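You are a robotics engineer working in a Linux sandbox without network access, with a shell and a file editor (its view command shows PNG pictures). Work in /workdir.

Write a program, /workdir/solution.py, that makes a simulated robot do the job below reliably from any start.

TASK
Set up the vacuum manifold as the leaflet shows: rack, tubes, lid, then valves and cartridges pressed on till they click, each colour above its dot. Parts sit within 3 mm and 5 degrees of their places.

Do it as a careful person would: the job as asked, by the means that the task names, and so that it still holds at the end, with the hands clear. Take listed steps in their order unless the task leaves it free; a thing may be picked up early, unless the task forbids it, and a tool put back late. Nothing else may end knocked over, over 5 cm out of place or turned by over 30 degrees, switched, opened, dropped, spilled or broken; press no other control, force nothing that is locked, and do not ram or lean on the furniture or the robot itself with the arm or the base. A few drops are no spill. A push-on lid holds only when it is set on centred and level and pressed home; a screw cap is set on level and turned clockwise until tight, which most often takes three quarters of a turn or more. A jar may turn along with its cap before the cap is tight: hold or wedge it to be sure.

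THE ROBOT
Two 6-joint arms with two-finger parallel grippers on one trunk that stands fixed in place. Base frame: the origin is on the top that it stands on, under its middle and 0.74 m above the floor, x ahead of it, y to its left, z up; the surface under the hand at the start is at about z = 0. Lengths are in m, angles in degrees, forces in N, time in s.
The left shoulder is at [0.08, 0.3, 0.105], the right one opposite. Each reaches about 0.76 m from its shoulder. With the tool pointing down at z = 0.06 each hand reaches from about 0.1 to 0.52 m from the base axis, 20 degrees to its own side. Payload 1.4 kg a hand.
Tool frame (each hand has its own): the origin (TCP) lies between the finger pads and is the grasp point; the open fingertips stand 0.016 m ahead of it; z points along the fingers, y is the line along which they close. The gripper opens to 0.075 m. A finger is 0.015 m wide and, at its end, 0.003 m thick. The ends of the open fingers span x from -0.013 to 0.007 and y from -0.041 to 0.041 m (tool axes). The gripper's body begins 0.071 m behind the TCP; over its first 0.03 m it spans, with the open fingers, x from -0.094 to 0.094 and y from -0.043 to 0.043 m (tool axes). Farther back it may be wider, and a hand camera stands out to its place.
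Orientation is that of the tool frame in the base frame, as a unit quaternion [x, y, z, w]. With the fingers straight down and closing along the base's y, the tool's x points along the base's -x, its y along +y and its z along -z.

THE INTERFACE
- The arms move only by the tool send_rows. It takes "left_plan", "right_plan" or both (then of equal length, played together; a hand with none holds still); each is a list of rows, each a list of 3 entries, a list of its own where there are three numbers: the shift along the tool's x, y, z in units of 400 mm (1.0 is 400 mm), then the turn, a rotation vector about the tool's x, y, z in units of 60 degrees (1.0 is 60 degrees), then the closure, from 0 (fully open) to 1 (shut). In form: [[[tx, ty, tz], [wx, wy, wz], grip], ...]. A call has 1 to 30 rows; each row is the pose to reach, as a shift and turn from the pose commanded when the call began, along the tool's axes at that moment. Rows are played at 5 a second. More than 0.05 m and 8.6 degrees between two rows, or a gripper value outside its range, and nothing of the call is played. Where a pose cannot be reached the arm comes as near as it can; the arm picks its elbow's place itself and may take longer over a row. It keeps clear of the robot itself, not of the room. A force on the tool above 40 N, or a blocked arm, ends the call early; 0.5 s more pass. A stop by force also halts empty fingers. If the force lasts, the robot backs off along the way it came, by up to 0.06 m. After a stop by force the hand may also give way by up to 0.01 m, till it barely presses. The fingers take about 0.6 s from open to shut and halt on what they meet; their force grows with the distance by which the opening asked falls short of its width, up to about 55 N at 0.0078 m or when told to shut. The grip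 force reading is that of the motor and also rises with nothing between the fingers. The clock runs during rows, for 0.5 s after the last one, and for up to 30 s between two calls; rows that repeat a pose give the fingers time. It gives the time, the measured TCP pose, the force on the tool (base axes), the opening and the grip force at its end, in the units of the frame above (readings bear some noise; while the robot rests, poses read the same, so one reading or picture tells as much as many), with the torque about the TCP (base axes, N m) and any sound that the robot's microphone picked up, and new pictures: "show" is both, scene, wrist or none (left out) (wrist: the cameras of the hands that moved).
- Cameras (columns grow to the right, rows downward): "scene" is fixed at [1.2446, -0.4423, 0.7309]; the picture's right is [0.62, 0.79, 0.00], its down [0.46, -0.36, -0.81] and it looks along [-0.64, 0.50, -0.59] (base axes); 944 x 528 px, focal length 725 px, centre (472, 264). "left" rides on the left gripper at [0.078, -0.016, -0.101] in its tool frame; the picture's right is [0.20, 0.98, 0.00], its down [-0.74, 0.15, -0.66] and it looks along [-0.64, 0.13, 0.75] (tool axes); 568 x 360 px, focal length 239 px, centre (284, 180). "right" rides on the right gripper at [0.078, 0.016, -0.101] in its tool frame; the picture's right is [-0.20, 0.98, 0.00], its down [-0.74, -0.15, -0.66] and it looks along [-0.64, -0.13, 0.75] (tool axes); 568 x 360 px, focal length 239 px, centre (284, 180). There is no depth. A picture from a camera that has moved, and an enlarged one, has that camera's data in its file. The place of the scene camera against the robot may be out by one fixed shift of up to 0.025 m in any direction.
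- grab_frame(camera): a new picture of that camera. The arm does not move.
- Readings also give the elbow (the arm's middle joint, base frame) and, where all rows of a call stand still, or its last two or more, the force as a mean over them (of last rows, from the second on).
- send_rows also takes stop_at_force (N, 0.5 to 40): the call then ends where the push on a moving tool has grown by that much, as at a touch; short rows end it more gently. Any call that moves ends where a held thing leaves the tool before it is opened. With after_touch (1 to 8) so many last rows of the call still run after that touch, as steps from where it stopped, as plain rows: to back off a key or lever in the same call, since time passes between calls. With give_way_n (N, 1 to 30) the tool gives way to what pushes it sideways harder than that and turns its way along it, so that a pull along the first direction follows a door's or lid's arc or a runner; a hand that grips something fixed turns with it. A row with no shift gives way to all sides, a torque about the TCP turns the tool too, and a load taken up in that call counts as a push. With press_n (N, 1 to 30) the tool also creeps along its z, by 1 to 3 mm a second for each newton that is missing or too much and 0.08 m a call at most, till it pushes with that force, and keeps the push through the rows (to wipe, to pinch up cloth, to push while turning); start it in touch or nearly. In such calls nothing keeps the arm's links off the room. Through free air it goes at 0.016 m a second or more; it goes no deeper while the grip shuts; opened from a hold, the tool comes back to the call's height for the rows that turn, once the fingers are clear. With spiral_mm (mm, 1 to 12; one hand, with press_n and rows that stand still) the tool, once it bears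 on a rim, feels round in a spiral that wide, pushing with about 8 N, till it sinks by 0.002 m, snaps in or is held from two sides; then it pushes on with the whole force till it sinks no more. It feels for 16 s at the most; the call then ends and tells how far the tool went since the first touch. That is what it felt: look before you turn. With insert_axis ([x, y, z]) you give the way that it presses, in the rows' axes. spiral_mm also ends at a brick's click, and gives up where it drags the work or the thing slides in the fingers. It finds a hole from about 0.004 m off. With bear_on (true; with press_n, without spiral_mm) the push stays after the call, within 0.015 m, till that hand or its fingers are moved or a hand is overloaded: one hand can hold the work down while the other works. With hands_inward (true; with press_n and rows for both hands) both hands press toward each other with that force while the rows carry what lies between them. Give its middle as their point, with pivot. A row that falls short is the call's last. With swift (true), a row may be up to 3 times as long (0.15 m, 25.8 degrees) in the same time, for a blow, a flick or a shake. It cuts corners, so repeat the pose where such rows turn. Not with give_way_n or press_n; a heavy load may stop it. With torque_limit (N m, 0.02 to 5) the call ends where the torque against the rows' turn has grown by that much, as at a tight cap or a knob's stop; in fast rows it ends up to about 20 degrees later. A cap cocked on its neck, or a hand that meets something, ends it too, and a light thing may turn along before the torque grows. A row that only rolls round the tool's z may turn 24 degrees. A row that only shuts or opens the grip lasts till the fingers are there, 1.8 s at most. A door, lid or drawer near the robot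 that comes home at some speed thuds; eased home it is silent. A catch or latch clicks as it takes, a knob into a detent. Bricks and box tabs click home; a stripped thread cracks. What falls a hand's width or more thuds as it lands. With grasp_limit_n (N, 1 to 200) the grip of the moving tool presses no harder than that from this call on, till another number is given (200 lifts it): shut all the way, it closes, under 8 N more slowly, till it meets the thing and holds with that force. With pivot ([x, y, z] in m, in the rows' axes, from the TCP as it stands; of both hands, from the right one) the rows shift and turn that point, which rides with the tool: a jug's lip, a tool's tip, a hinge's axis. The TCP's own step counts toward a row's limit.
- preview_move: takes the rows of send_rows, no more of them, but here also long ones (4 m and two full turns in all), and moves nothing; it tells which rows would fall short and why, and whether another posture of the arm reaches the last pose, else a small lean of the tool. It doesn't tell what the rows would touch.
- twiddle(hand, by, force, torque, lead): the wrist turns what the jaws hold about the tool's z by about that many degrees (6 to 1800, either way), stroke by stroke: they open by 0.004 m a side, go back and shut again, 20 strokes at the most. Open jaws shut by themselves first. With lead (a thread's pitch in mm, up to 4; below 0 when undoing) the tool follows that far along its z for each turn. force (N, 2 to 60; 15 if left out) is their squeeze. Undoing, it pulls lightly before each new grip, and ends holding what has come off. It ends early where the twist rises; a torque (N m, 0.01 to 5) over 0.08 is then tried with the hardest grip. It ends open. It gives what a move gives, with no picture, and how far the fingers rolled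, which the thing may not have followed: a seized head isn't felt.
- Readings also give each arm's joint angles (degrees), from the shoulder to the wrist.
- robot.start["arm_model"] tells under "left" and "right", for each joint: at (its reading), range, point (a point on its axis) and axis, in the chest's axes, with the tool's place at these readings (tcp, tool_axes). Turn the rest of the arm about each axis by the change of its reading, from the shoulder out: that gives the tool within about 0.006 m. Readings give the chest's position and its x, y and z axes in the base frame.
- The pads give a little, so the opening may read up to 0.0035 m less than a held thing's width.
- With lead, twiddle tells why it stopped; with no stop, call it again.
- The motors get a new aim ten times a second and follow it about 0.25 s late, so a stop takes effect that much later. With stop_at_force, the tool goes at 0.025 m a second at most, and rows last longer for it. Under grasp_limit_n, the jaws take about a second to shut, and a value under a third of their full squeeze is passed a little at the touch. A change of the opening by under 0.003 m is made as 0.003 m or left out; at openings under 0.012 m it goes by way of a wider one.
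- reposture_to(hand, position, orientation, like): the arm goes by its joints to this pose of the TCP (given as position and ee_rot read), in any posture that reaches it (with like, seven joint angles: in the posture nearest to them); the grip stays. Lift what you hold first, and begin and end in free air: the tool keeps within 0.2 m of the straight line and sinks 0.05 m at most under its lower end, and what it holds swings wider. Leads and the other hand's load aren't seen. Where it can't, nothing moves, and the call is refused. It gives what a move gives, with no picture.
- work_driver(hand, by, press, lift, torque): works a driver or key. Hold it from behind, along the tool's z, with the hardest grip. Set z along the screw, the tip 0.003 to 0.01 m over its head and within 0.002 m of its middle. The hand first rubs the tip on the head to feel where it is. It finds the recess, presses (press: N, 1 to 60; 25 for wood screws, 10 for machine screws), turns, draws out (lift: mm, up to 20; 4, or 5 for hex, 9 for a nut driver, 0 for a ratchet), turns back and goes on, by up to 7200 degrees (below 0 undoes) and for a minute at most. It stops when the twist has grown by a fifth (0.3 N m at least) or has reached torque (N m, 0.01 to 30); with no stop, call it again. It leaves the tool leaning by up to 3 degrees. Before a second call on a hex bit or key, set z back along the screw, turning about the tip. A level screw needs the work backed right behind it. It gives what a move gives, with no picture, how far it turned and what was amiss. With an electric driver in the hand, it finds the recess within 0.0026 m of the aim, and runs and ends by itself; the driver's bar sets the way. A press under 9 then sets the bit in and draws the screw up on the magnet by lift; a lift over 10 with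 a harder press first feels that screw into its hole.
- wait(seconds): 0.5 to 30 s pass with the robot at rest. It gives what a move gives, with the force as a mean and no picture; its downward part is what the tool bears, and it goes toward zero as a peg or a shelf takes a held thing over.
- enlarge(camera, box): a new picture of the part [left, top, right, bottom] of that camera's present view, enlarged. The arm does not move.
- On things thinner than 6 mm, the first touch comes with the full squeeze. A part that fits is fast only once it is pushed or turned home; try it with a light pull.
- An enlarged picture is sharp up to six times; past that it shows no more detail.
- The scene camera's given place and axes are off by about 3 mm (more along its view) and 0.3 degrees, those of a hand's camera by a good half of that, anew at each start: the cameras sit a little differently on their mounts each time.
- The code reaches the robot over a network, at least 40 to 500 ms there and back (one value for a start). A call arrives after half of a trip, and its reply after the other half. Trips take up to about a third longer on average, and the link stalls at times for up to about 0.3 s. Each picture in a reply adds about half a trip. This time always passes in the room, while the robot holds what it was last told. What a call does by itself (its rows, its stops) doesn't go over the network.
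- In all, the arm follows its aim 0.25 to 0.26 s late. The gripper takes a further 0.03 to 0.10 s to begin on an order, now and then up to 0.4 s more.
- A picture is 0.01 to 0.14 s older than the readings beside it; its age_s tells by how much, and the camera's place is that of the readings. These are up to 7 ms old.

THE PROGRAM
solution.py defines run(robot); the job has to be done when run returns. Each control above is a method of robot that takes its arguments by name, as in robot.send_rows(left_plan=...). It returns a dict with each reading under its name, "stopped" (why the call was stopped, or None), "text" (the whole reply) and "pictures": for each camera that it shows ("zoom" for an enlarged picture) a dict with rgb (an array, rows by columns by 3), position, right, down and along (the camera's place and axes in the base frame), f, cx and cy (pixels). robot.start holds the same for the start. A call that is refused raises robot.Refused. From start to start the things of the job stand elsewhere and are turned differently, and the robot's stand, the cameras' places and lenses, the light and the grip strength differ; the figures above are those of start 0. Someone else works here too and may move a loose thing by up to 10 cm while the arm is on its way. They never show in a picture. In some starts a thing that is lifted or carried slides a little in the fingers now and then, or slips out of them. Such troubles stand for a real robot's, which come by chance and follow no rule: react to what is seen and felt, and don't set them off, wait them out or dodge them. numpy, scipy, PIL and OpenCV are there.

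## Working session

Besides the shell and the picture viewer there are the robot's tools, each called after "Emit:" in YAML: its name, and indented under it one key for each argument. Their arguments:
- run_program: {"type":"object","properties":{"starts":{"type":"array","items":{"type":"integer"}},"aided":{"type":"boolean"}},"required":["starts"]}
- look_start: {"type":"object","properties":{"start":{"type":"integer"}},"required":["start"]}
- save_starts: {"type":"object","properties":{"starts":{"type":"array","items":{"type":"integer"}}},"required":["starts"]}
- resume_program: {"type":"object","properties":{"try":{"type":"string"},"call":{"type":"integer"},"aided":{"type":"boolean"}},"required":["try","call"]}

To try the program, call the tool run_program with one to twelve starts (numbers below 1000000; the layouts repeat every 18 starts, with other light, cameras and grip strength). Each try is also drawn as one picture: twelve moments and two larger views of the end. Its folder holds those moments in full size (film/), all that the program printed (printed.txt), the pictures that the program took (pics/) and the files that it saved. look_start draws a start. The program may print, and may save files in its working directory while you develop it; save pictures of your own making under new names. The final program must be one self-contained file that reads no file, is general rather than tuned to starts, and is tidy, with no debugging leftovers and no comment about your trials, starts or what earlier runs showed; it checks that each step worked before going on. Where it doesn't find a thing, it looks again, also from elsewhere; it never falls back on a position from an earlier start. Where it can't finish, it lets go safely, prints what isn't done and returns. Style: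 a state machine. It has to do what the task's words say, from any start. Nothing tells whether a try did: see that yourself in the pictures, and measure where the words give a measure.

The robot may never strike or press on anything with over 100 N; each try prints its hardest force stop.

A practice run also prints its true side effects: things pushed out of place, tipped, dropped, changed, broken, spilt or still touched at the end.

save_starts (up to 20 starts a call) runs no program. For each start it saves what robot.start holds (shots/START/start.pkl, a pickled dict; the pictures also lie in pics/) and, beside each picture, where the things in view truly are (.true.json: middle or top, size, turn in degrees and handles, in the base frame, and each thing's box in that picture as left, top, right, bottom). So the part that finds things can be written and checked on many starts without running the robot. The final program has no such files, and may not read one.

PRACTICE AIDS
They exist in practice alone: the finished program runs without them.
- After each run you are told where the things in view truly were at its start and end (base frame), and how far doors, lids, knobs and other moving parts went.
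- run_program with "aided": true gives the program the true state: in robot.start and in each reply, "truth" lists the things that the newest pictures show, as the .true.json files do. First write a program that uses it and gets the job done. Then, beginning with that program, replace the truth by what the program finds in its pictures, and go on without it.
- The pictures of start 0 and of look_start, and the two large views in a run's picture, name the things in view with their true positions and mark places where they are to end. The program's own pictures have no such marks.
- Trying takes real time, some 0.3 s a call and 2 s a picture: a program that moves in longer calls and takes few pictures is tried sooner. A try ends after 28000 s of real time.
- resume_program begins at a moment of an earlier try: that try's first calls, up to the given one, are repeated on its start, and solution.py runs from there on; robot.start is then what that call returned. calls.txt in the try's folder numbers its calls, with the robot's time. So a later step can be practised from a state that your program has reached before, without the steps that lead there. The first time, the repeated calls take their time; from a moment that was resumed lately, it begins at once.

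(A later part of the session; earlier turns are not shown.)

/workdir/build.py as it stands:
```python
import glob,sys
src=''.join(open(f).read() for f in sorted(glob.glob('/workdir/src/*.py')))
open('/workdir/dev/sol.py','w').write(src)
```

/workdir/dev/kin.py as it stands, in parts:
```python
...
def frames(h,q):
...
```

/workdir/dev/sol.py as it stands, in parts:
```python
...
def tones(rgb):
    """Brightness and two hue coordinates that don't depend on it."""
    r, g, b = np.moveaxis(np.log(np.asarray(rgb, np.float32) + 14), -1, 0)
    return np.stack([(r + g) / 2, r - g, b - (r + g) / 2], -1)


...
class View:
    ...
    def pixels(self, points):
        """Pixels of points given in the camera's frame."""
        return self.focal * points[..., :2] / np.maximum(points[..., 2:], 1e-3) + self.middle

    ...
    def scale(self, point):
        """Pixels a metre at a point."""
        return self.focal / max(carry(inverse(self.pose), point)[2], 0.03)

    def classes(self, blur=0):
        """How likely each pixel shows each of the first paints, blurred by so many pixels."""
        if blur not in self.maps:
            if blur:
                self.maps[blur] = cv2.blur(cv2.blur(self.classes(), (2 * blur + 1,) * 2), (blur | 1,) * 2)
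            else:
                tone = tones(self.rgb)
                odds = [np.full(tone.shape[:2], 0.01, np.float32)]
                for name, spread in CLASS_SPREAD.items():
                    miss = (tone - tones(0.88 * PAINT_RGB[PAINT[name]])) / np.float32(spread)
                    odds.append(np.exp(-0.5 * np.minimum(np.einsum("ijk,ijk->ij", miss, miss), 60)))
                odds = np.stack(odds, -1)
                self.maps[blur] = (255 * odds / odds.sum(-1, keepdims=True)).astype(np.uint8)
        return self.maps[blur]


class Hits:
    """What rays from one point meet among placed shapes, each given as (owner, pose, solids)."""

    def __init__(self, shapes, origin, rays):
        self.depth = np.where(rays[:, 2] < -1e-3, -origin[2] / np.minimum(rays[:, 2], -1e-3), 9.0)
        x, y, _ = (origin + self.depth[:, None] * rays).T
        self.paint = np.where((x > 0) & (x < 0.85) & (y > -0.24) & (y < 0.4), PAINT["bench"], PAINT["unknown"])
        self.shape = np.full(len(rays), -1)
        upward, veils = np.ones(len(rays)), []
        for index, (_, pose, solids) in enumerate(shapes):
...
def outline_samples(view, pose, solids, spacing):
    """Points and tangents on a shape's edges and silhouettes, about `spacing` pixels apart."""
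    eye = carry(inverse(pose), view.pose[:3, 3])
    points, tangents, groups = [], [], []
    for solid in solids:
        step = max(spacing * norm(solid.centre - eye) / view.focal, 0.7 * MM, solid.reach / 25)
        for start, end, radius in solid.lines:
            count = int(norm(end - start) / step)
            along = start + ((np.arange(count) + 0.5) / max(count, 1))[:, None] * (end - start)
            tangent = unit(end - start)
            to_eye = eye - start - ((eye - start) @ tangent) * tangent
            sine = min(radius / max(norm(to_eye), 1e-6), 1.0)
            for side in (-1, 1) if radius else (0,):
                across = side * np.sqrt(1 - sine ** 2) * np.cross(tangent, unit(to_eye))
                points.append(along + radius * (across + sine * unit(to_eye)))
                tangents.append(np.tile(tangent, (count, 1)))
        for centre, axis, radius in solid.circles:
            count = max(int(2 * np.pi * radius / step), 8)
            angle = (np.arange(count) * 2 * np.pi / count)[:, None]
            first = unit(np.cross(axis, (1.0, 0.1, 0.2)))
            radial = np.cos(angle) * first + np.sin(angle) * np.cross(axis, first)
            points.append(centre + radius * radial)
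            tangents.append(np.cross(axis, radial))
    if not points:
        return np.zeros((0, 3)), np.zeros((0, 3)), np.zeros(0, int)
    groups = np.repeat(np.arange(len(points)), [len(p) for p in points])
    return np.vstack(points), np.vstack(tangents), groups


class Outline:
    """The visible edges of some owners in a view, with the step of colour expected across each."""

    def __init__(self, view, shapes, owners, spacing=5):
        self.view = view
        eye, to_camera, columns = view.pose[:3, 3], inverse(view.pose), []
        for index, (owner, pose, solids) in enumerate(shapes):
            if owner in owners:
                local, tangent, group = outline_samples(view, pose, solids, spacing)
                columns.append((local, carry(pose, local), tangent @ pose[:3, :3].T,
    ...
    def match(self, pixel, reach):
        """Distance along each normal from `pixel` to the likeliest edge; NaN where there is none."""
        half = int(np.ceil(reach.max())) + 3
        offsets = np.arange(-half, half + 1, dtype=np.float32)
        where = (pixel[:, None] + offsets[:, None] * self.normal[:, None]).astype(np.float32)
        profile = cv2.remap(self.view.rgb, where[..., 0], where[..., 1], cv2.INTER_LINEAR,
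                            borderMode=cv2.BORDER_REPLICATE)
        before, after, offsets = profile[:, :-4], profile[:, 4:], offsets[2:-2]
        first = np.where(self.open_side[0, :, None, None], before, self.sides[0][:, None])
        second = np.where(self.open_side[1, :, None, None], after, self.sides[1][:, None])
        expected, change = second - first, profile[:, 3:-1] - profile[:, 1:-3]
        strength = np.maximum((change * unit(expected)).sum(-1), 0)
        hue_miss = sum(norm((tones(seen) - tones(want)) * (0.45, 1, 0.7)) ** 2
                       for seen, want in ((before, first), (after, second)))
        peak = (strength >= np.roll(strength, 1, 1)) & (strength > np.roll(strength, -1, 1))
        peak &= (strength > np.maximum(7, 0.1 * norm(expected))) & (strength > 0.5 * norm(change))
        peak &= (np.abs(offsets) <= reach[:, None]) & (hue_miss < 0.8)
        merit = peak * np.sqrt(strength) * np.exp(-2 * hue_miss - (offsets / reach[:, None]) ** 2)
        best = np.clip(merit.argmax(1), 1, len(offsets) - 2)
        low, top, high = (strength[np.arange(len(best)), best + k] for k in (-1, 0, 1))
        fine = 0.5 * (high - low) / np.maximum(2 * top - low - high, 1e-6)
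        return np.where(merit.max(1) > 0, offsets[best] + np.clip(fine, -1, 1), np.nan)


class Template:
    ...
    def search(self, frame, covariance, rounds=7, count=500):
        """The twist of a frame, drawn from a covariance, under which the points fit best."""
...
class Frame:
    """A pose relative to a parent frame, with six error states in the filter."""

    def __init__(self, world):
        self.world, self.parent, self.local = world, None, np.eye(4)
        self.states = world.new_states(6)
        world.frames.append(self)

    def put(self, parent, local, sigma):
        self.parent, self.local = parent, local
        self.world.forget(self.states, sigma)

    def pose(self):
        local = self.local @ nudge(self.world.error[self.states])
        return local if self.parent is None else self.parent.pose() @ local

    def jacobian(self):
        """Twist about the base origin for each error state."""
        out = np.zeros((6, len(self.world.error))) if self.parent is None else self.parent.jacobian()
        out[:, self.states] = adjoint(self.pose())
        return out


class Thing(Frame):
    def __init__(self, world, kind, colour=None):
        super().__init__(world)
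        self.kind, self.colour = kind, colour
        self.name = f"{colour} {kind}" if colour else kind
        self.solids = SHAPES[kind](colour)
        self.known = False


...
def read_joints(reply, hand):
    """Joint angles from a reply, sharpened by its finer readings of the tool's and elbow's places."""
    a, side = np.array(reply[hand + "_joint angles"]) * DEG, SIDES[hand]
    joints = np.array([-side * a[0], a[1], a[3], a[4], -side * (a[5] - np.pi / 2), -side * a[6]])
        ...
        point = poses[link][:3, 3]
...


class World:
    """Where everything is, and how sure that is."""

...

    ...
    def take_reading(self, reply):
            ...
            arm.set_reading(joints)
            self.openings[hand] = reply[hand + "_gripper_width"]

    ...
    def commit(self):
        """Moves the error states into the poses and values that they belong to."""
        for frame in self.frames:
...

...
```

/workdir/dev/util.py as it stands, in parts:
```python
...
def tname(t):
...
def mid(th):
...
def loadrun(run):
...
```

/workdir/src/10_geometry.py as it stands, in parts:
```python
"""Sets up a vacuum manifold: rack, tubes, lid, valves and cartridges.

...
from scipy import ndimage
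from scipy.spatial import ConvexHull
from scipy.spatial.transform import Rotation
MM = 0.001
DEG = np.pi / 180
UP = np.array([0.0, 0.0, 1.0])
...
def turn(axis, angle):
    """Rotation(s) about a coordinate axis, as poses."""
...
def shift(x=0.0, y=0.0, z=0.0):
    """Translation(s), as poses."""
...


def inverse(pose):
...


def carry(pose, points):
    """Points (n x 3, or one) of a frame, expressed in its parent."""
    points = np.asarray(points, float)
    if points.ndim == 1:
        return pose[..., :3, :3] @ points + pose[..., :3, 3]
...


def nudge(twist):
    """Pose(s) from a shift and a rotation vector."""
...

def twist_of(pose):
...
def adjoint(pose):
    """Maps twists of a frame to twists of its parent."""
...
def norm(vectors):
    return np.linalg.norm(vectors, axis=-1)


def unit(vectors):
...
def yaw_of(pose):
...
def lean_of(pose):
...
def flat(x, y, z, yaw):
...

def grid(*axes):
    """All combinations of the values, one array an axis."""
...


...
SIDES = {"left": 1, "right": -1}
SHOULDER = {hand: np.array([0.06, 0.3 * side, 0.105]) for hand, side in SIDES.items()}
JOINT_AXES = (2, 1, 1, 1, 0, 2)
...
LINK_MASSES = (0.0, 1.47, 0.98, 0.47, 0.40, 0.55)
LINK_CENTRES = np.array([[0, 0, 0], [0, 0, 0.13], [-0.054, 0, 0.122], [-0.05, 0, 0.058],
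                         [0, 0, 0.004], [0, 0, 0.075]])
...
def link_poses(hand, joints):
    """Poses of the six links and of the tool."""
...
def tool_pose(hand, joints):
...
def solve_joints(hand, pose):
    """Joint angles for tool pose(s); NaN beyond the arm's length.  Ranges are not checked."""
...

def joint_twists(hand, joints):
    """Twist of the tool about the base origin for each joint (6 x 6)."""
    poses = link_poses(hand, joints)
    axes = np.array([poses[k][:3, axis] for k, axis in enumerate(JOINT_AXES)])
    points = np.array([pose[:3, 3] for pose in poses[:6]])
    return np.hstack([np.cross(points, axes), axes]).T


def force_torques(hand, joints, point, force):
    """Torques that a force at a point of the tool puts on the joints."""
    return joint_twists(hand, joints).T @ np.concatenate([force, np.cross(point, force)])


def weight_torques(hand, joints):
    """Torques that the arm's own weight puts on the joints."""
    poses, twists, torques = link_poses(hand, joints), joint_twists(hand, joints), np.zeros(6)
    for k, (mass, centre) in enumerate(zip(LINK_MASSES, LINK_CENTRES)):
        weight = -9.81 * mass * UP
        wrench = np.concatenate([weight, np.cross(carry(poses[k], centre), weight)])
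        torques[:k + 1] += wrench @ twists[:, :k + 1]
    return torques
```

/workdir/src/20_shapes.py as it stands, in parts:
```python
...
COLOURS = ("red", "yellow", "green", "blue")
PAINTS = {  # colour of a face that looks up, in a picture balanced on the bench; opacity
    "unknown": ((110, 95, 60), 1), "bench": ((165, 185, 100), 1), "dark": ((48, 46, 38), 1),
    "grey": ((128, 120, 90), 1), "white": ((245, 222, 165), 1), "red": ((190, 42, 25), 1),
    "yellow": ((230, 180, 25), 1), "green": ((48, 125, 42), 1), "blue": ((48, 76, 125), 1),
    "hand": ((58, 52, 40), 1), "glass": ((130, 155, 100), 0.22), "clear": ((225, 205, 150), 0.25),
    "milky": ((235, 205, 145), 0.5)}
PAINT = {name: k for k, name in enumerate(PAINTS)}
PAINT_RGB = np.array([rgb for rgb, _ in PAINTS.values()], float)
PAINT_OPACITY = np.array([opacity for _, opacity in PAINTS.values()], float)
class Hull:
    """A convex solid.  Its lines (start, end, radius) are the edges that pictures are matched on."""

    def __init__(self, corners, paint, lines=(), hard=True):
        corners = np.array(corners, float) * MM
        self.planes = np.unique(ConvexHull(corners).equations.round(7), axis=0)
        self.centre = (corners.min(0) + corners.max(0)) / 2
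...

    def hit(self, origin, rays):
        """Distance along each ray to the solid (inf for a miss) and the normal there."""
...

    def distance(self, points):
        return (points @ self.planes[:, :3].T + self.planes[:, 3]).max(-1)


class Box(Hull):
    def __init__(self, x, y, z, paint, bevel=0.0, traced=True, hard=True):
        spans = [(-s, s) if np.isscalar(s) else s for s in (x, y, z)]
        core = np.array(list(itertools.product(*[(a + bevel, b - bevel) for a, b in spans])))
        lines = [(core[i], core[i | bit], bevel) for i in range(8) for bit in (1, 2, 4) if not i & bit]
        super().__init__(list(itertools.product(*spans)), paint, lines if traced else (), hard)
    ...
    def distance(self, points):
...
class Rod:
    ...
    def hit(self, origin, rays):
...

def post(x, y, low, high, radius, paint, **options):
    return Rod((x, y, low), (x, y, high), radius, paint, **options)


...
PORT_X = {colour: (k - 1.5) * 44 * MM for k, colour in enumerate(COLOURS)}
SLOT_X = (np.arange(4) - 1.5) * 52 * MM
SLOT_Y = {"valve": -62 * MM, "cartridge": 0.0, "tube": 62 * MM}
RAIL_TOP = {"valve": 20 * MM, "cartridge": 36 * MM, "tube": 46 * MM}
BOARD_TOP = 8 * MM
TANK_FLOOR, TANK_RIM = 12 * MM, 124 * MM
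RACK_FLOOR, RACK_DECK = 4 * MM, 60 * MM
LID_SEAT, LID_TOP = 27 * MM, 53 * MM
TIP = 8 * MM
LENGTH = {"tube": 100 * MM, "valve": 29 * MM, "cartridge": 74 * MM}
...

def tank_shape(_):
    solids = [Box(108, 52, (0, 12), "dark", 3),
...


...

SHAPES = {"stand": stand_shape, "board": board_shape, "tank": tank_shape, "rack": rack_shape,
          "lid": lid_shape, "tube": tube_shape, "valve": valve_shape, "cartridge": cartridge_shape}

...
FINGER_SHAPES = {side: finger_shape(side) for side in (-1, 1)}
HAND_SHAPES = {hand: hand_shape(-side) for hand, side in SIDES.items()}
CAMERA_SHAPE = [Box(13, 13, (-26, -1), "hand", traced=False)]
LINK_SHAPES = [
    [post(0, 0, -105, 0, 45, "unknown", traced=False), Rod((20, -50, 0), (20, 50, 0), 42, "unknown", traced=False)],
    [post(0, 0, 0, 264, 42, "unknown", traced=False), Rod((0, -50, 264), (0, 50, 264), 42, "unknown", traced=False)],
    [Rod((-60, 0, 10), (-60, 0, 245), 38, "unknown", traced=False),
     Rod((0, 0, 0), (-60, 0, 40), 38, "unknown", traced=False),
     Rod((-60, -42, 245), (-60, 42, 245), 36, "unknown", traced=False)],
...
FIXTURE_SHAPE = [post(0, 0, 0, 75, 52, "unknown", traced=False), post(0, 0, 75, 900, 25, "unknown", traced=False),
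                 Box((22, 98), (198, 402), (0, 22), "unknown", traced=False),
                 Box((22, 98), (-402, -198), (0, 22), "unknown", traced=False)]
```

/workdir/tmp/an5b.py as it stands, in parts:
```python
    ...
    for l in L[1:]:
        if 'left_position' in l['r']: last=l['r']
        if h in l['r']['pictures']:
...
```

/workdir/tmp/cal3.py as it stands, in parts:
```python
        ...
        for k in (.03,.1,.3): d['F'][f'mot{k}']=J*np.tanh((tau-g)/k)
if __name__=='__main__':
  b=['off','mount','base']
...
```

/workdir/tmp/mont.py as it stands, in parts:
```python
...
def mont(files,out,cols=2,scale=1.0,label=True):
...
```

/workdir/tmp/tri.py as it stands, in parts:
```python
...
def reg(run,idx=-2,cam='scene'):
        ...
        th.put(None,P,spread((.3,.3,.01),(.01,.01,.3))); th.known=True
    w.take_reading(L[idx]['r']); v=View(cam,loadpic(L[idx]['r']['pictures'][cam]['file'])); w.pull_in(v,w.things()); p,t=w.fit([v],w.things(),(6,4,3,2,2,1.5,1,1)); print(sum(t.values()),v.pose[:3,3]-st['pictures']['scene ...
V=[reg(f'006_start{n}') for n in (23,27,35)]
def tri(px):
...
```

View /workdir/tmp/m.png

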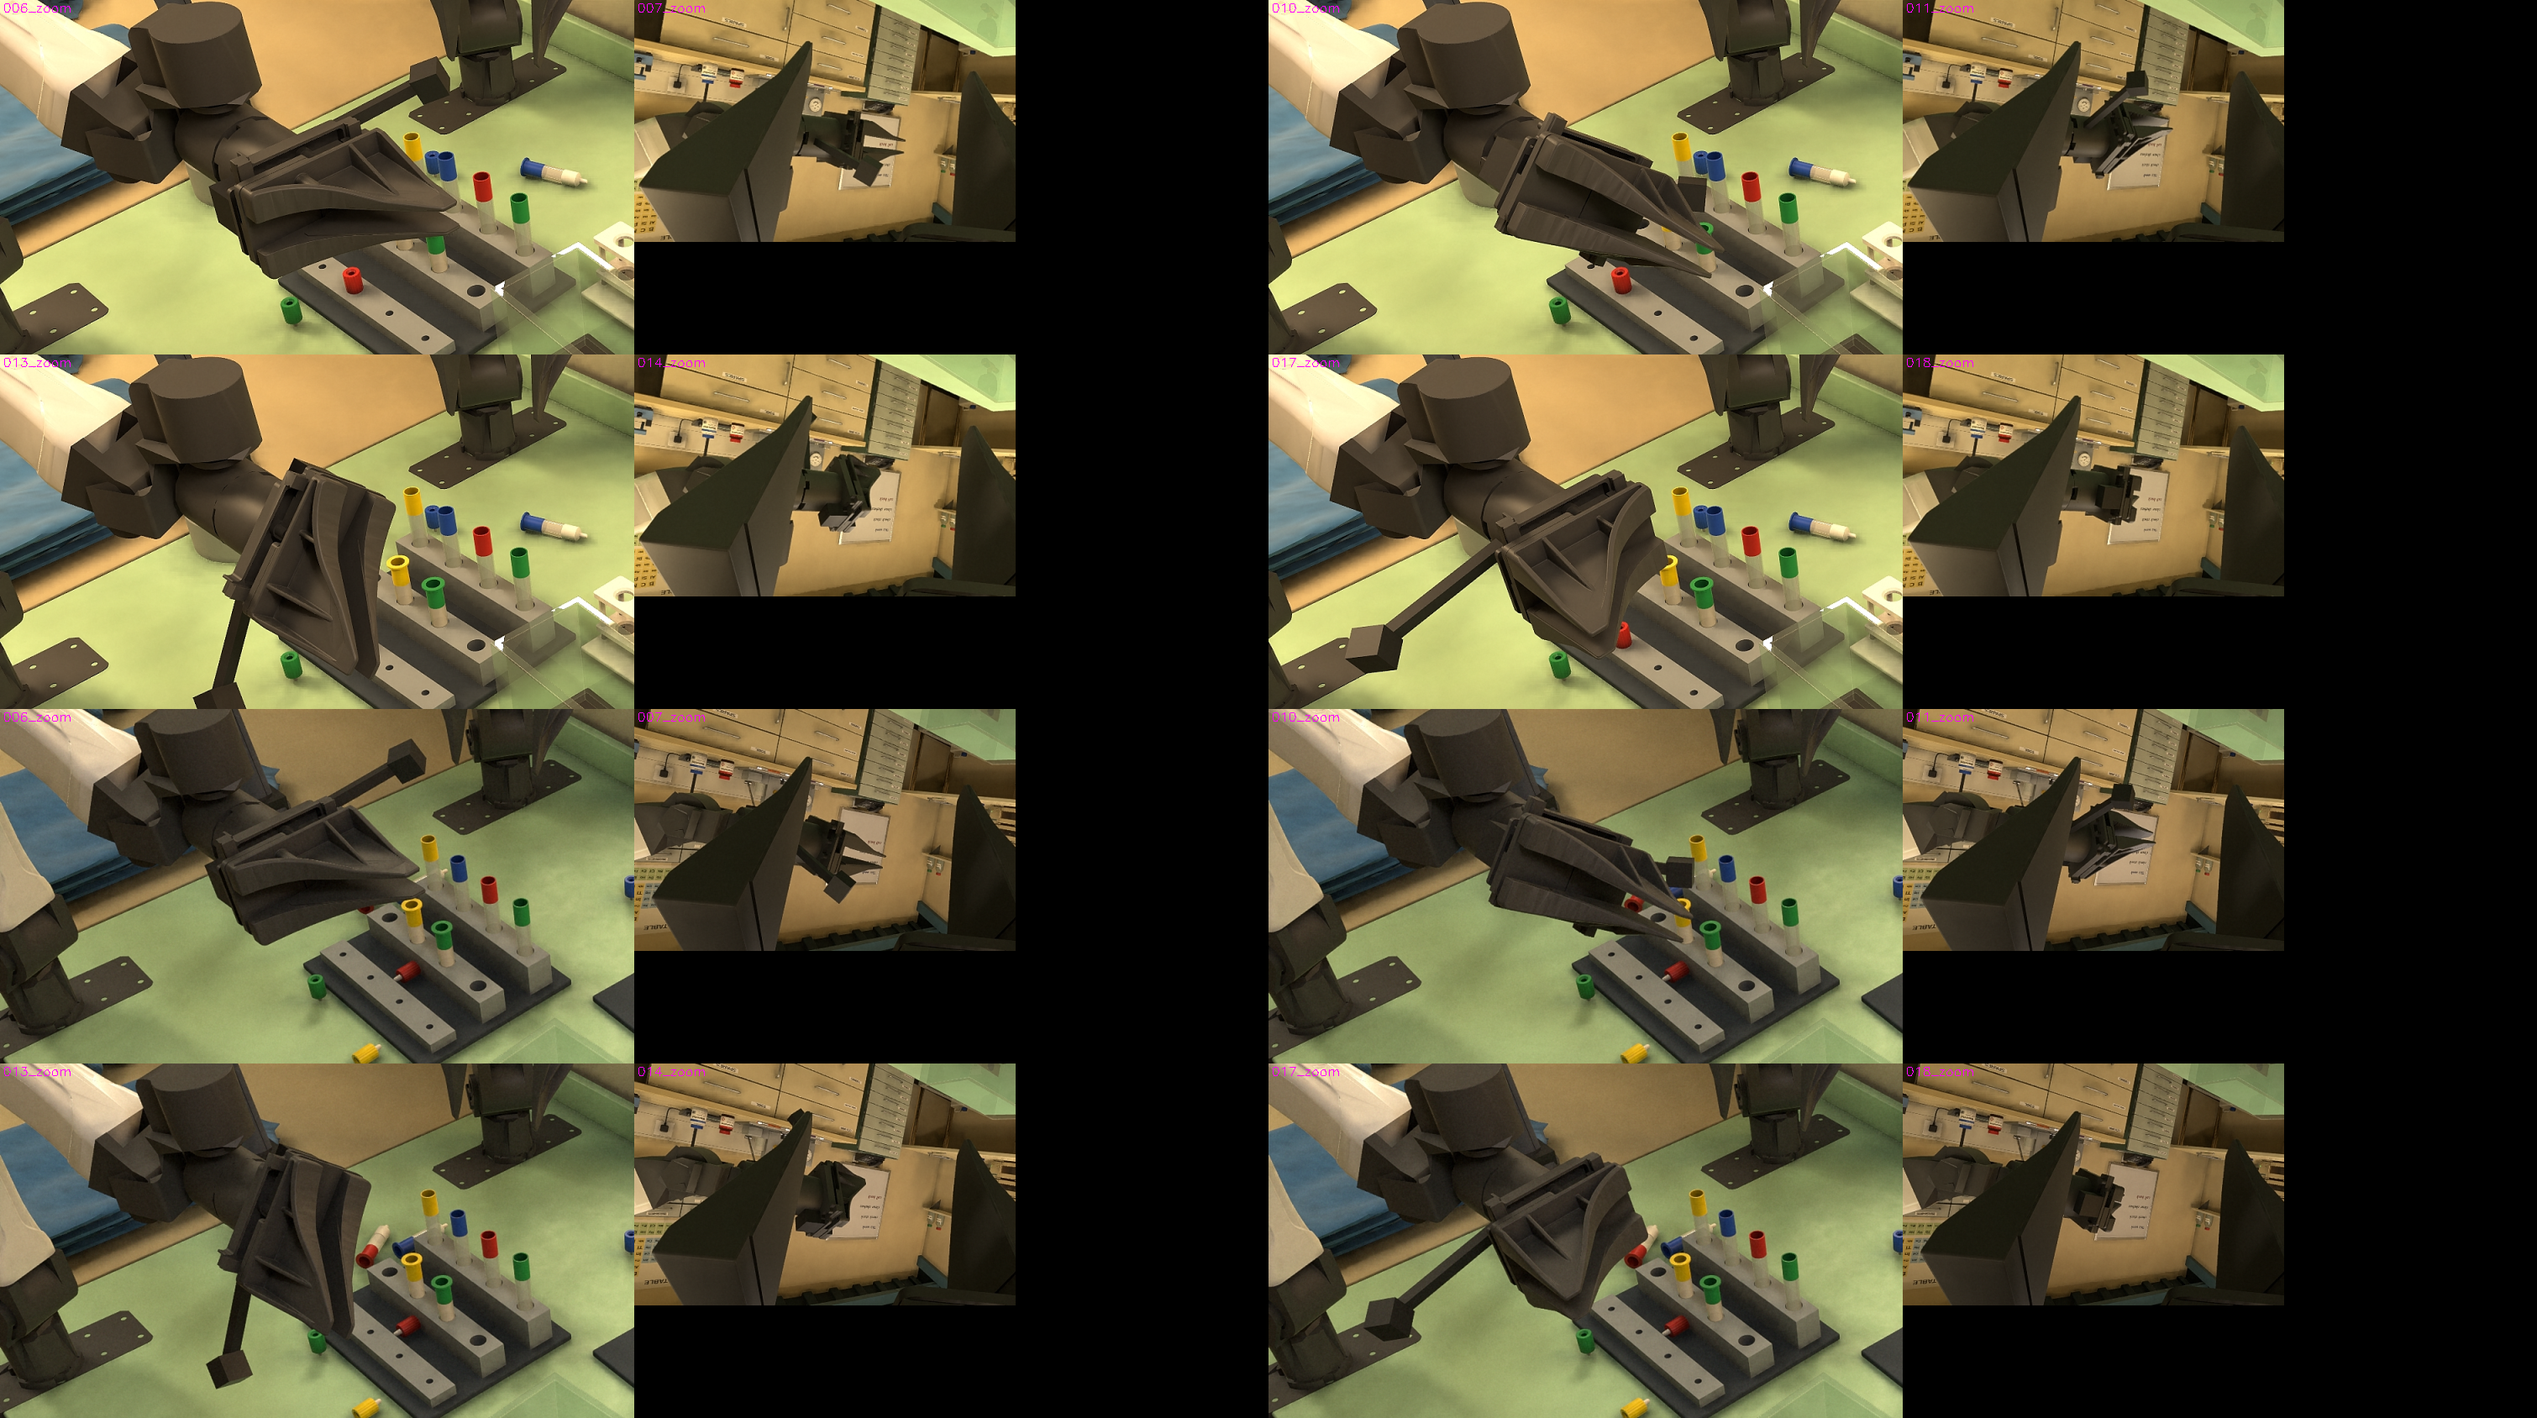

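```bash
cd /workdir && cp -r src tmp/src_old && python3 - <<'EOF'
import re
s=open('src/20_shapes.py').read()
s=s.replace('''    "hand": ((58, 52, 40), 1), "glass": ((130, 155, 100), 0.22), "clear": ((225, 205, 150), 0.25),
    "milky": ((235, 205, 145), 0.5)}''','''    "hand": ((58, 52, 40), 1), "milky": ((215, 195, 135), 1), "paper": ((205, 180, 120), 1),
    "glass": ((130, 155, 100), 0.22), "clear": ((225, 205, 150), 0.25)}''')
s=s.replace('''def tank_shape(_):''','''def leaflet_shape(_):
    sheet = [(x, y + back, z) for x in (-206, 206) for y, z in ((0, 0), (140, 275)) for back in (0, 4)]
    prop = [(x, y, z) for x in (-206, 206) for y, z in ((10, 0), (175, 0), (175, 3), (12, 3))]
    return [Hull(sheet, "paper"), Hull(prop, "unknown")]


def tank_shape(_):''')
s=s.replace('''SHAPES = {"stand": stand_shape, "board": board_shape, "tank": tank_shape, "rack": rack_shape,
          "lid": lid_shape, "tube": tube_shape, "valve": valve_shape, "cartridge": cartridge_shape}''','''SHAPES = {"stand": stand_shape, "leaflet": leaflet_shape, "board": board_shape, "tank": tank_shape,
          "rack": rack_shape, "lid": lid_shape, "tube": tube_shape, "valve": valve_shape,
          "cartridge": cartridge_shape}''')
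s=s.replace('CAMERA_SHAPE = [Box(13, 13, (-26, -1)','CAMERA_SHAPE = [Box(12, 12, (-24, -1)')
s=s.replace('''                 Box((22, 98), (-402, -198), (0, 22), "unknown", traced=False)]''','''                 Box((22, 98), (-402, -198), (0, 22), "unknown", traced=False),
                 Box((-100, 1150), (420, 440), (0, 52), "unknown", traced=False)]''')
open('src/20_shapes.py','w').write(s)
EOF
cat > src/30_vision.py <<'EOF'


# ---------------------------------------------------------------------------------------------
# Pictures, and what the model predicts in them
# ---------------------------------------------------------------------------------------------

def tones(rgb):
    """Brightness and two hue coordinates that don't depend on it."""
    r, g, b = np.moveaxis(np.log(np.asarray(rgb, np.float32) + 14), -1, 0)
    return np.stack([(r + g) / 2, r - g, b - (r + g) / 2], -1)


CLASS_SPREAD = {"bench": (0.40, 0.075, 0.16), "dark": (0.42, 0.11, 0.20), "grey": (0.30, 0.06, 0.13),
                "white": (0.33, 0.075, 0.15), "red": (0.6, 0.35, 0.45), "yellow": (0.55, 0.16, 0.42),
                "green": (0.55, 0.25, 0.35), "blue": (0.6, 0.25, 0.33)}
CLASS_OF = np.array([PAINT[{"hand": "dark", "milky": "white", "paper": "white"}.get(name, name)] for name in PAINTS])
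COLOURED = np.isin(list(PAINTS), COLOURS)


def class_table():
    """For each colour, in steps of four, how likely it shows each of the first paints (0 to 255)."""
    tone = tones(np.stack(grid(*[np.arange(80) * 4 + 2] * 3), -1))
    odds = [np.full(len(tone), 0.01)]
    for name, width in CLASS_SPREAD.items():
        miss = (tone - tones(0.88 * PAINT_RGB[PAINT[name]])) / width
        odds.append(np.exp(-0.5 * (miss ** 2).sum(-1)))
    chance = np.stack(odds, -1) / sum(odds)[:, None]
    chance[:, 0] = 0.5 * (1 - chance[:, COLOURED[:len(odds)]].sum(1))
    return (255 * chance).astype(np.uint8).reshape(80, 80, 80, -1)


CLASS_TABLE = class_table()


class Lens:
    """A pinhole camera at a pose."""

    def __init__(self, picture, pose=None):
        self.focal, self.middle = picture["f"], np.array([picture["cx"], picture["cy"]]) - 0.5
        self.size, self.pose = np.array(np.shape(picture["rgb"])[1::-1]), pose

    def pixels(self, points):
        """Pixels of points given in the camera's frame."""
        return self.focal * points[..., :2] / np.maximum(points[..., 2:], 1e-3) + self.middle

    def project(self, points):
        return self.pixels(carry(inverse(self.pose), points))

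    def rays(self, pixels):
        flat_rays = (np.asarray(pixels, float) - self.middle) / self.focal
        return unit(np.concatenate([flat_rays, np.ones(flat_rays.shape[:-1] + (1,))], -1)) @ self.pose[:3, :3].T

    def inside(self, pixels, border=0):
        return np.all((pixels >= border) & (pixels <= self.size - 1 - border), -1)

    def scale(self, point):
        """Pixels a metre at a point."""
        return self.focal / max(carry(inverse(self.pose), point)[2], 0.03)


def bench_colour(rgb):
    """The colour of the lit bench in a picture, or None if it shows too little of it."""
    pixels = np.asarray(rgb, np.float32)[::4, ::4].reshape(-1, 3)
    _, redness, blueness = tones(pixels).T
    lit = pixels[:, 1] > 0.45 * np.percentile(pixels[:, 1], 98)
    pixels = pixels[(redness < -0.03) & (redness > -0.3) & (blueness < -0.25) & lit]
    if len(pixels) < 0.08 * len(lit):
        return None
    return np.median(pixels[pixels[:, 1] >= np.percentile(pixels[:, 1], 35)], axis=0)


class View(Lens):
    """One picture, balanced so that the bench has its usual colour."""

    def __init__(self, camera, picture, balance):
        super().__init__(picture)
        rgb = cv2.GaussianBlur(np.asarray(picture["rgb"], np.float32), (0, 0), 0.7) * np.float32(balance)
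        bench = bench_colour(rgb)
        gain = 220 / np.percentile(rgb[::4, ::4, 1], 97) if bench is None else PAINT_RGB[PAINT["bench"], 1] / bench[1]
        self.camera, self.rgb, self.maps = camera, rgb * np.float32(np.clip(gain, 0.5, 2)), {}

    def classes(self, blur=0):
        """How likely each pixel shows each of the first paints, blurred by so many pixels."""
        if blur not in self.maps:
            if blur:
                self.maps[blur] = cv2.blur(cv2.blur(self.classes(), (2 * blur + 1,) * 2), (blur | 1,) * 2)
            else:
                r, g, b = np.moveaxis(np.minimum(self.rgb / 4, 79).astype(np.uint8), -1, 0)
                self.maps[blur] = CLASS_TABLE[r, g, b]
        return self.maps[blur]


class Hits:
    """What rays from one point meet among placed shapes, each given as (owner, pose, solids)."""

    def __init__(self, shapes, origin, rays):
        self.origin, self.rays, self.count = origin, rays, 0
        self.depth = np.where(rays[:, 2] < -1e-3, -origin[2] / np.minimum(rays[:, 2], -1e-3), 9.0)
        x, y, _ = self.points().T
        self.paint = np.where((x > 0) & (x < 1.0) & (y > -0.33) & (y < 0.42), PAINT["bench"], PAINT["unknown"])
        self.shape, self.upward, self.veils = np.full(len(rays), -1), np.ones(len(rays)), []
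        for _, pose, solids in shapes:
            self.add(pose, solids)

    def add(self, pose, solids):
        start, local = carry(inverse(pose), self.origin), self.rays @ pose[:3, :3]
        for solid in solids:
            offset = solid.centre - start
            gap = offset @ offset - solid.reach ** 2
            near = np.flatnonzero(local @ offset > np.sqrt(gap)) if gap > 0 else np.arange(len(local))
            if not len(near):
                continue
            depth, normal = solid.hit(start, local[near])
            if PAINT_OPACITY[solid.paint] < 1:
                self.veils.append((near, depth, solid.paint))
                continue
            closer = depth < self.depth[near]
            near = near[closer]
            self.depth[near], self.paint[near], self.shape[near] = depth[closer], solid.paint, self.count
            self.upward[near] = normal[closer] @ pose[2, :3]
        self.count += 1

    def points(self):
        return self.origin + self.depth[:, None] * self.rays

    def colours(self):
        rgb = PAINT_RGB[self.paint] * (0.75 + 0.25 * self.upward)[:, None]
        for near, depth, paint in self.veils:
            near = near[depth < self.depth[near]]
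            rgb[near] += PAINT_OPACITY[paint] * (PAINT_RGB[paint] - rgb[near])
        return rgb


def outline_samples(view, pose, solids, spacing):
    """Points and tangents on a shape's edges and silhouettes, about `spacing` pixels apart."""
    eye = carry(inverse(pose), view.pose[:3, 3])
    points, tangents = [np.zeros((0, 3))], [np.zeros((0, 3))]
    for solid in solids:
        step = max(spacing * norm(solid.centre - eye) / view.focal, 1.2 * MM, solid.reach / 25)
        for start, end, radius in solid.lines:
            count = int(norm(end - start) / step)
            along = start + ((np.arange(count) + 0.5) / max(count, 1))[:, None] * (end - start)
            tangent = unit(end - start)
            to_eye = eye - start - ((eye - start) @ tangent) * tangent
            sine = min(radius / max(norm(to_eye), 1e-6), 1.0)
            across = np.sqrt(1 - sine ** 2) * np.cross(tangent, unit(to_eye))
            for side in (-1, 1) if radius else (0,):
                points.append(along + radius * (side * across + sine * unit(to_eye)))
                tangents.append(np.tile(tangent, (count, 1)))
        for centre, axis, radius in solid.circles:
            count = max(int(2 * np.pi * radius / step), 8)
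            radial = ring(axis, count)
            points.append(centre + radius * radial)
            tangents.append(np.cross(axis, radial))
    groups = np.repeat(np.arange(len(points)), [len(p) for p in points])
    return np.vstack(points), np.vstack(tangents), groups


class Outline:
    """The visible edges of some owners in a view, with the step of colour expected across each."""

    def __init__(self, view, shapes, owners, spacing=4):
        self.view = view
        eye, to_camera, columns = view.pose[:3, 3], inverse(view.pose), []
        for index, (owner, pose, solids) in enumerate(shapes):
            local, tangent, group = outline_samples(view, pose, solids if owner in owners else [], spacing)
            columns.append((local, carry(pose, local), tangent @ pose[:3, :3].T,
                            np.full(len(local), index), group + 1000 * index))
        local, points, tangent, shape, group = (np.concatenate(column) for column in zip(*columns))
        seen = carry(to_camera, points)
        pixel = view.pixels(seen)
        along = view.pixels(carry(to_camera, points + 0.1 * MM * tangent)) - pixel
        scale = view.focal / np.maximum(seen[:, 2], 1e-3)
        keep = np.flatnonzero((seen[:, 2] > 0.03) & view.inside(pixel, 4) & (norm(along) > 0.02 * MM * scale))
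        normal = unit(along[keep, ::-1] * (1, -1))
        pixel, scale, depth = pixel[keep], scale[keep], norm(points[keep] - eye)
        aside = np.maximum(1.6, 1.4 * MM * scale)[:, None] * normal
        hits = Hits(shapes, eye, view.rays(np.vstack([pixel - aside, pixel + aside, pixel])))
        rgb, paint, reach, met = (a.reshape((3, len(keep)) + a.shape[1:])
                                  for a in (hits.colours(), hits.paint, hits.depth, hits.shape))
        open_side = paint[:2] == PAINT["unknown"]
        hidden = reach[2] < depth - np.where(met[2] == shape[keep], 6 * MM, 2 * MM)
        hidden |= ((reach[:2] < depth - 12 * MM) & (met[:2] != shape[keep])).any(0)
        hidden |= (open_side & (reach[:2] < depth + 4 * MM)).any(0) | open_side.all(0)
        good = ~hidden & (CLASS_OF[paint[0]] != CLASS_OF[paint[1]]) & (norm(rgb[1] - rgb[0]) > 35)
        self.local, self.points, self.shape, self.group = (a[keep][good] for a in (local, points, shape, group))
        self.normal, self.scale = normal[good], scale[good]
        self.sides, self.open_side = rgb[:2, good], open_side[:, good]

    def match(self, pixel, reach):
        """Distance along each normal from `pixel` to the likeliest edge; NaN where there is none."""
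        half = int(np.ceil(reach.max())) + 3
        offsets = np.arange(-half, half + 1, dtype=np.float32)
        where = (pixel[:, None] + offsets[:, None] * self.normal[:, None]).astype(np.float32)
        profile = cv2.remap(self.view.rgb, where[..., 0], where[..., 1], cv2.INTER_LINEAR,
                            borderMode=cv2.BORDER_REPLICATE)
        before, after, offsets = profile[:, :-4], profile[:, 4:], offsets[2:-2]
        first = np.where(self.open_side[0, :, None, None], before, self.sides[0][:, None])
        second = np.where(self.open_side[1, :, None, None], after, self.sides[1][:, None])
        expected, change = second - first, profile[:, 3:-1] - profile[:, 1:-3]
        strength = np.maximum((change * unit(expected)).sum(-1), 0)
        hue_miss = sum(norm((tones(seen) - tones(want)) * (0.45, 1, 0.7)) ** 2
                       for seen, want in ((before, first), (after, second)))
        peak = (strength >= np.roll(strength, 1, 1)) & (strength > np.roll(strength, -1, 1))
        peak &= (strength > np.maximum(7, 0.1 * norm(expected))) & (strength > 0.5 * norm(change))
        peak &= (np.abs(offsets) <= reach[:, None]) & (hue_miss < 0.8)
        merit = peak * np.sqrt(strength) * np.exp(-2 * hue_miss - (offsets / reach[:, None]) ** 2)
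        best = np.clip(merit.argmax(1), 1, len(offsets) - 2)
        low, top, high = (strength[np.arange(len(best)), best + k] for k in (-1, 0, 1))
        fine = 0.5 * (high - low) / np.maximum(2 * top - low - high, 1e-6)
        return np.where(merit.max(1) > 0, offsets[best] + np.clip(fine, -1, 1), np.nan)


def sphere_points(count):
    height, angle = 1 - (2 * np.arange(count) + 1) / count, np.arange(count) * np.pi * (3 - np.sqrt(5))
    return np.column_stack([np.sqrt(1 - height ** 2) * np.cos(angle), np.sqrt(1 - height ** 2) * np.sin(angle), height])


class Aspects:
    """For each direction of view, a sample of the points that a shape shows, with their classes."""

    DIRECTIONS, COUNT = sphere_points(240), 160

    def __init__(self, solids, centre, reach):
        self.solids, self.centre, self.reach = solids, centre, reach
        self.points = np.zeros((len(self.DIRECTIONS), self.COUNT, 3), np.float32)
        self.classes = np.zeros(self.points.shape[:2], int)

    def take(self, eyes, count):
        nearest = ((eyes - self.centre) @ self.DIRECTIONS.T).argmax(1)
        for index in np.unique(nearest):
            if not self.classes[index, 0]:
                self.draw(index)
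        return self.points[nearest, :count], self.classes[nearest, :count]

    def draw(self, index):
        random, direction = np.random.default_rng(index), self.DIRECTIONS[index]
        across = np.stack(grid(*[np.linspace(-1, 1, 64)] * 2), -1) @ ring(direction, 4)[:2]
        aloft = shift(z=5.0)
        hits = Hits([(None, aloft, self.solids)], carry(aloft, self.centre + 2 * direction),
                    unit(self.reach * across - 2 * direction))
        shown = np.flatnonzero((hits.shape == 0) & (hits.paint != PAINT["unknown"]))
        if not len(shown):
            self.points[index], self.classes[index] = self.centre, PAINT["white"]
            return
        classes = CLASS_OF[hits.paint[shown]]
        weight = np.bincount(classes)[classes] ** -0.4
        marks = np.searchsorted(np.cumsum(weight) / weight.sum(), (np.arange(self.COUNT) * 0.618034 + random.random()) % 1)
        self.points[index], self.classes[index] = hits.points()[shown[marks]] - aloft[:3, 3], classes[marks]


class Backdrop(Hits):
    """The model drawn coarsely into a view, to weigh what a thing would add to it."""

    def __init__(self, view, shapes):
        self.view, self.step = view, int(view.size[0] // 140)
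        columns, rows = (np.arange(0, size, self.step) + (self.step - 1) / 2 for size in view.size)
        self.rows = len(rows)
        super().__init__(shapes, view.pose[:3, 3], view.rays(np.stack(grid(columns, rows), -1)))

    def cell(self, column, row):
        return column // self.step * self.rows + row // self.step

    def weigh(self, thing, poses, blur_mm=0.0, count=Aspects.COUNT):
        """For points of a thing at each pose: how much each counts, how well it shows its own class,
        how well it shows the backdrop's, and whether it is a coloured one."""
        view = self.view
        in_camera = (inverse(view.pose) @ poses).astype(np.float32)
        points, classes = thing.aspects.take(inverse(in_camera)[:, :3, 3], count)
        seen = carry(in_camera, points)
        pixel = np.rint(view.pixels(seen))
        inside = view.inside(pixel) & (seen[..., 2] > 0.02)
        column, row = np.moveaxis((pixel * inside[..., None]).astype(int), -1, 0)
        cell = self.cell(column, row)
        scale = view.focal / np.maximum(carry(in_camera, thing.centre)[:, 2], 0.05)
        blur = blur_mm * MM * np.median(scale)
        chances = view.classes(int(2 ** min(np.round(np.log2(blur)), 5)) if blur > 0.7 else 0)
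        weight = (inside & (norm(seen) < self.depth[cell] + 6 * MM)) * np.minimum(thing.reach * scale / 16, 1)[:, None]
        return (weight / count, chances[row, column, classes] / 255,
                chances[row, column, CLASS_OF[self.paint[cell]]] / 255, COLOURED[classes])
EOF
cat > src/40_world.py <<'EOF'


# ---------------------------------------------------------------------------------------------
# The world model and its filter
# ---------------------------------------------------------------------------------------------

def spread(shifts_mm, turns_deg):
    return np.concatenate([np.broadcast_to(shifts_mm, 3) * MM, np.broadcast_to(turns_deg, 3) * DEG])


class Frame:
    """A pose relative to a parent frame, with six error states in the filter."""

    def __init__(self, world, parent=None, local=np.eye(4), sigma=np.zeros(6)):
        self.world, self.parent, self.local = world, parent, local
        self.states = world.new_states(sigma)
        world.frames.append(self)

    def pose(self):
        error = self.world.error[self.states]
        local = self.local @ nudge(error) if error.any() else self.local
        return local if self.parent is None else self.parent.pose() @ local

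    def jacobian(self):
        """Twist about the base origin for each error state."""
        out = np.zeros((6, len(self.world.error))) if self.parent is None else self.parent.jacobian()
        out[:, self.states] = adjoint(self.pose())
        return out

    def loosen(self, sigma, axes=None):
        """Adds an uncertainty, given in the frame's own axes or in those of a pose."""
        mapping = np.eye(6) if axes is None else adjoint(inverse(self.pose()) @ axes)
        self.world.covariance[self.states, self.states] += (mapping * sigma ** 2) @ mapping.T


class Thing(Frame):
    def __init__(self, world, kind, colour=None):
        super().__init__(world)
        self.kind, self.colour, self.known = kind, colour, False
        self.name = f"{colour} {kind}" if colour else kind
        self.solids = SHAPES[kind](colour)
        self.skin = skin_points(self.solids, 6 * MM if colour else 14 * MM)
        self.centre = (self.skin.min(0) + self.skin.max(0)) / 2
        self.reach = norm(self.skin - self.centre).max()
        self.aspects = Aspects(self.solids, self.centre, self.reach)

    def middle(self):
        return carry(self.pose(), self.centre)

    def put(self, pose, sigma, parent=None, axes=None):
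        """Sets it at a pose, with an uncertainty in the base's axes about its middle (or in given axes)."""
        self.parent, self.known = parent, True
        self.local = pose if parent is None else inverse(parent.pose()) @ pose
        self.world.fade(self.states, 0.0)
        self.loosen(sigma, shift(*self.middle()) if axes is None else axes)


class Linkage:
    """An arm as it truly stands: its foot is off, and each joint has an offset and a give under load."""

    PRIOR = np.array([1.2, 1.2, 1.2, 2.5, 2.5, 2.5, 0.01, 0.1, 0.1, 0.7, 1.5, 1.0]) * DEG

    def __init__(self, world, hand, joints):
        self.world, self.hand, self.read = world, hand, joints
        self.foot = Frame(world, None, shift(*SHOULDER[hand]), spread((6, 4, 3), (0.4, 1.0, 0.1)))
        self.states, self.values = world.new_states(self.PRIOR), np.zeros(len(self.PRIOR))
        self.loads = weight_torques(hand, joints)

    def set_reading(self, joints):
        self.read, self.loads = joints, weight_torques(self.hand, joints)

    def misreading(self, loads):
        values = self.values + self.world.error[self.states]
        return values[:6] + values[6:] * loads

    def joints(self):
        return self.read + self.misreading(self.loads)

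    def reading_for(self, joints):
        return joints - self.misreading(weight_torques(self.hand, joints))

    def displacement(self):
        return self.foot.pose() @ shift(*-SHOULDER[self.hand])

    def links(self, joints):
        return list(self.displacement() @ np.array(link_poses(self.hand, joints)))

    def pose(self):
        return self.displacement() @ tool_pose(self.hand, self.joints())

    def jacobian(self):
        out = self.foot.jacobian()
        twists = adjoint(self.displacement()) @ joint_twists(self.hand, self.joints())
        out[:, self.states] = np.hstack([twists, twists * self.loads])
        return out


def picture_pose(picture):
    pose = shift(*picture["position"])
    pose[:3, :3] = Rotation.from_matrix(np.array([picture[k] for k in ("right", "down", "along")]).T).as_matrix()
    return pose


def read_joints(reply, hand):
    """Joint angles from a reply, sharpened by its finer readings of the tool's and elbow's places."""
    a, side = np.array(reply[hand + "_joint angles"]) * DEG, SIDES[hand]
    joints = np.array([-side * a[0], a[1], a[3], a[4], -side * (a[5] - np.pi / 2), -side * a[6]])
    poses, twists = link_poses(hand, joints), joint_twists(hand, joints)
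    rows, misses = [np.eye(6) / (0.04 * DEG)], [np.zeros(6)]
    for key, link in (("_position", 6), ("_elbow", 2)):
        point = poses[link][:3, 3]
        rows.append((twists[:3] + np.cross(twists[3:].T, point).T) * (np.arange(6) < link) / (0.1 * MM))
        misses.append((reply[hand + key] - point) / (0.1 * MM))
    return joints + np.linalg.lstsq(np.vstack(rows), np.concatenate(misses), rcond=None)[0]


class World:
    """Where everything is, and how sure that is."""

    HAND_SLACK = spread(1.2, 0.3)

    def __init__(self, start):
        self.error, self.covariance, self.frames = np.zeros(0), np.zeros((0, 0)), []
        self.cameras = {"scene": Frame(self, None, picture_pose(start["pictures"]["scene"]), spread(14, 0.35))}
        self.arms, self.hands, self.openings = {}, {}, {}
        for hand in SIDES:
            self.arms[hand] = Linkage(self, hand, read_joints(start, hand))
            self.hands[hand] = Frame(self, self.arms[hand], np.eye(4), self.HAND_SLACK)
            mount = inverse(self.hands[hand].pose()) @ picture_pose(start["pictures"][hand])
            self.cameras[hand] = Frame(self, self.hands[hand], mount, spread((1.2, 1.2, 2), 0.2))
        self.lenses, self.balances = {}, {}
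        for camera in self.cameras:
            picture = start["pictures"][camera]
            bench = bench_colour(picture["rgb"])
            self.lenses[camera] = Lens(picture)
            self.balances[camera] = np.ones(3) if bench is None else PAINT_RGB[PAINT["bench"]] / bench
        self.large = [Thing(self, kind) for kind in ("stand", "leaflet", "tank", "lid", "rack", "board")]
        self.stand, self.leaflet, self.tank, self.lid, self.rack, self.board = self.large
        self.parts = {(kind, colour): Thing(self, kind, colour)
                      for kind in ("tube", "cartridge", "valve") for colour in COLOURS}
        self.everything = self.large + list(self.parts.values())
        self.take_reading(start)

    def new_states(self, sigma):
        count = len(sigma)
        self.error, self.covariance = np.pad(self.error, (0, count)), np.pad(self.covariance, (0, count))
        self.covariance[-count:, -count:] = np.diag(sigma ** 2)
        return slice(len(self.error) - count, len(self.error))

    def fade(self, states, keep):
        self.covariance[states] *= keep
        self.covariance[:, states] *= keep

    def take_reading(self, reply):
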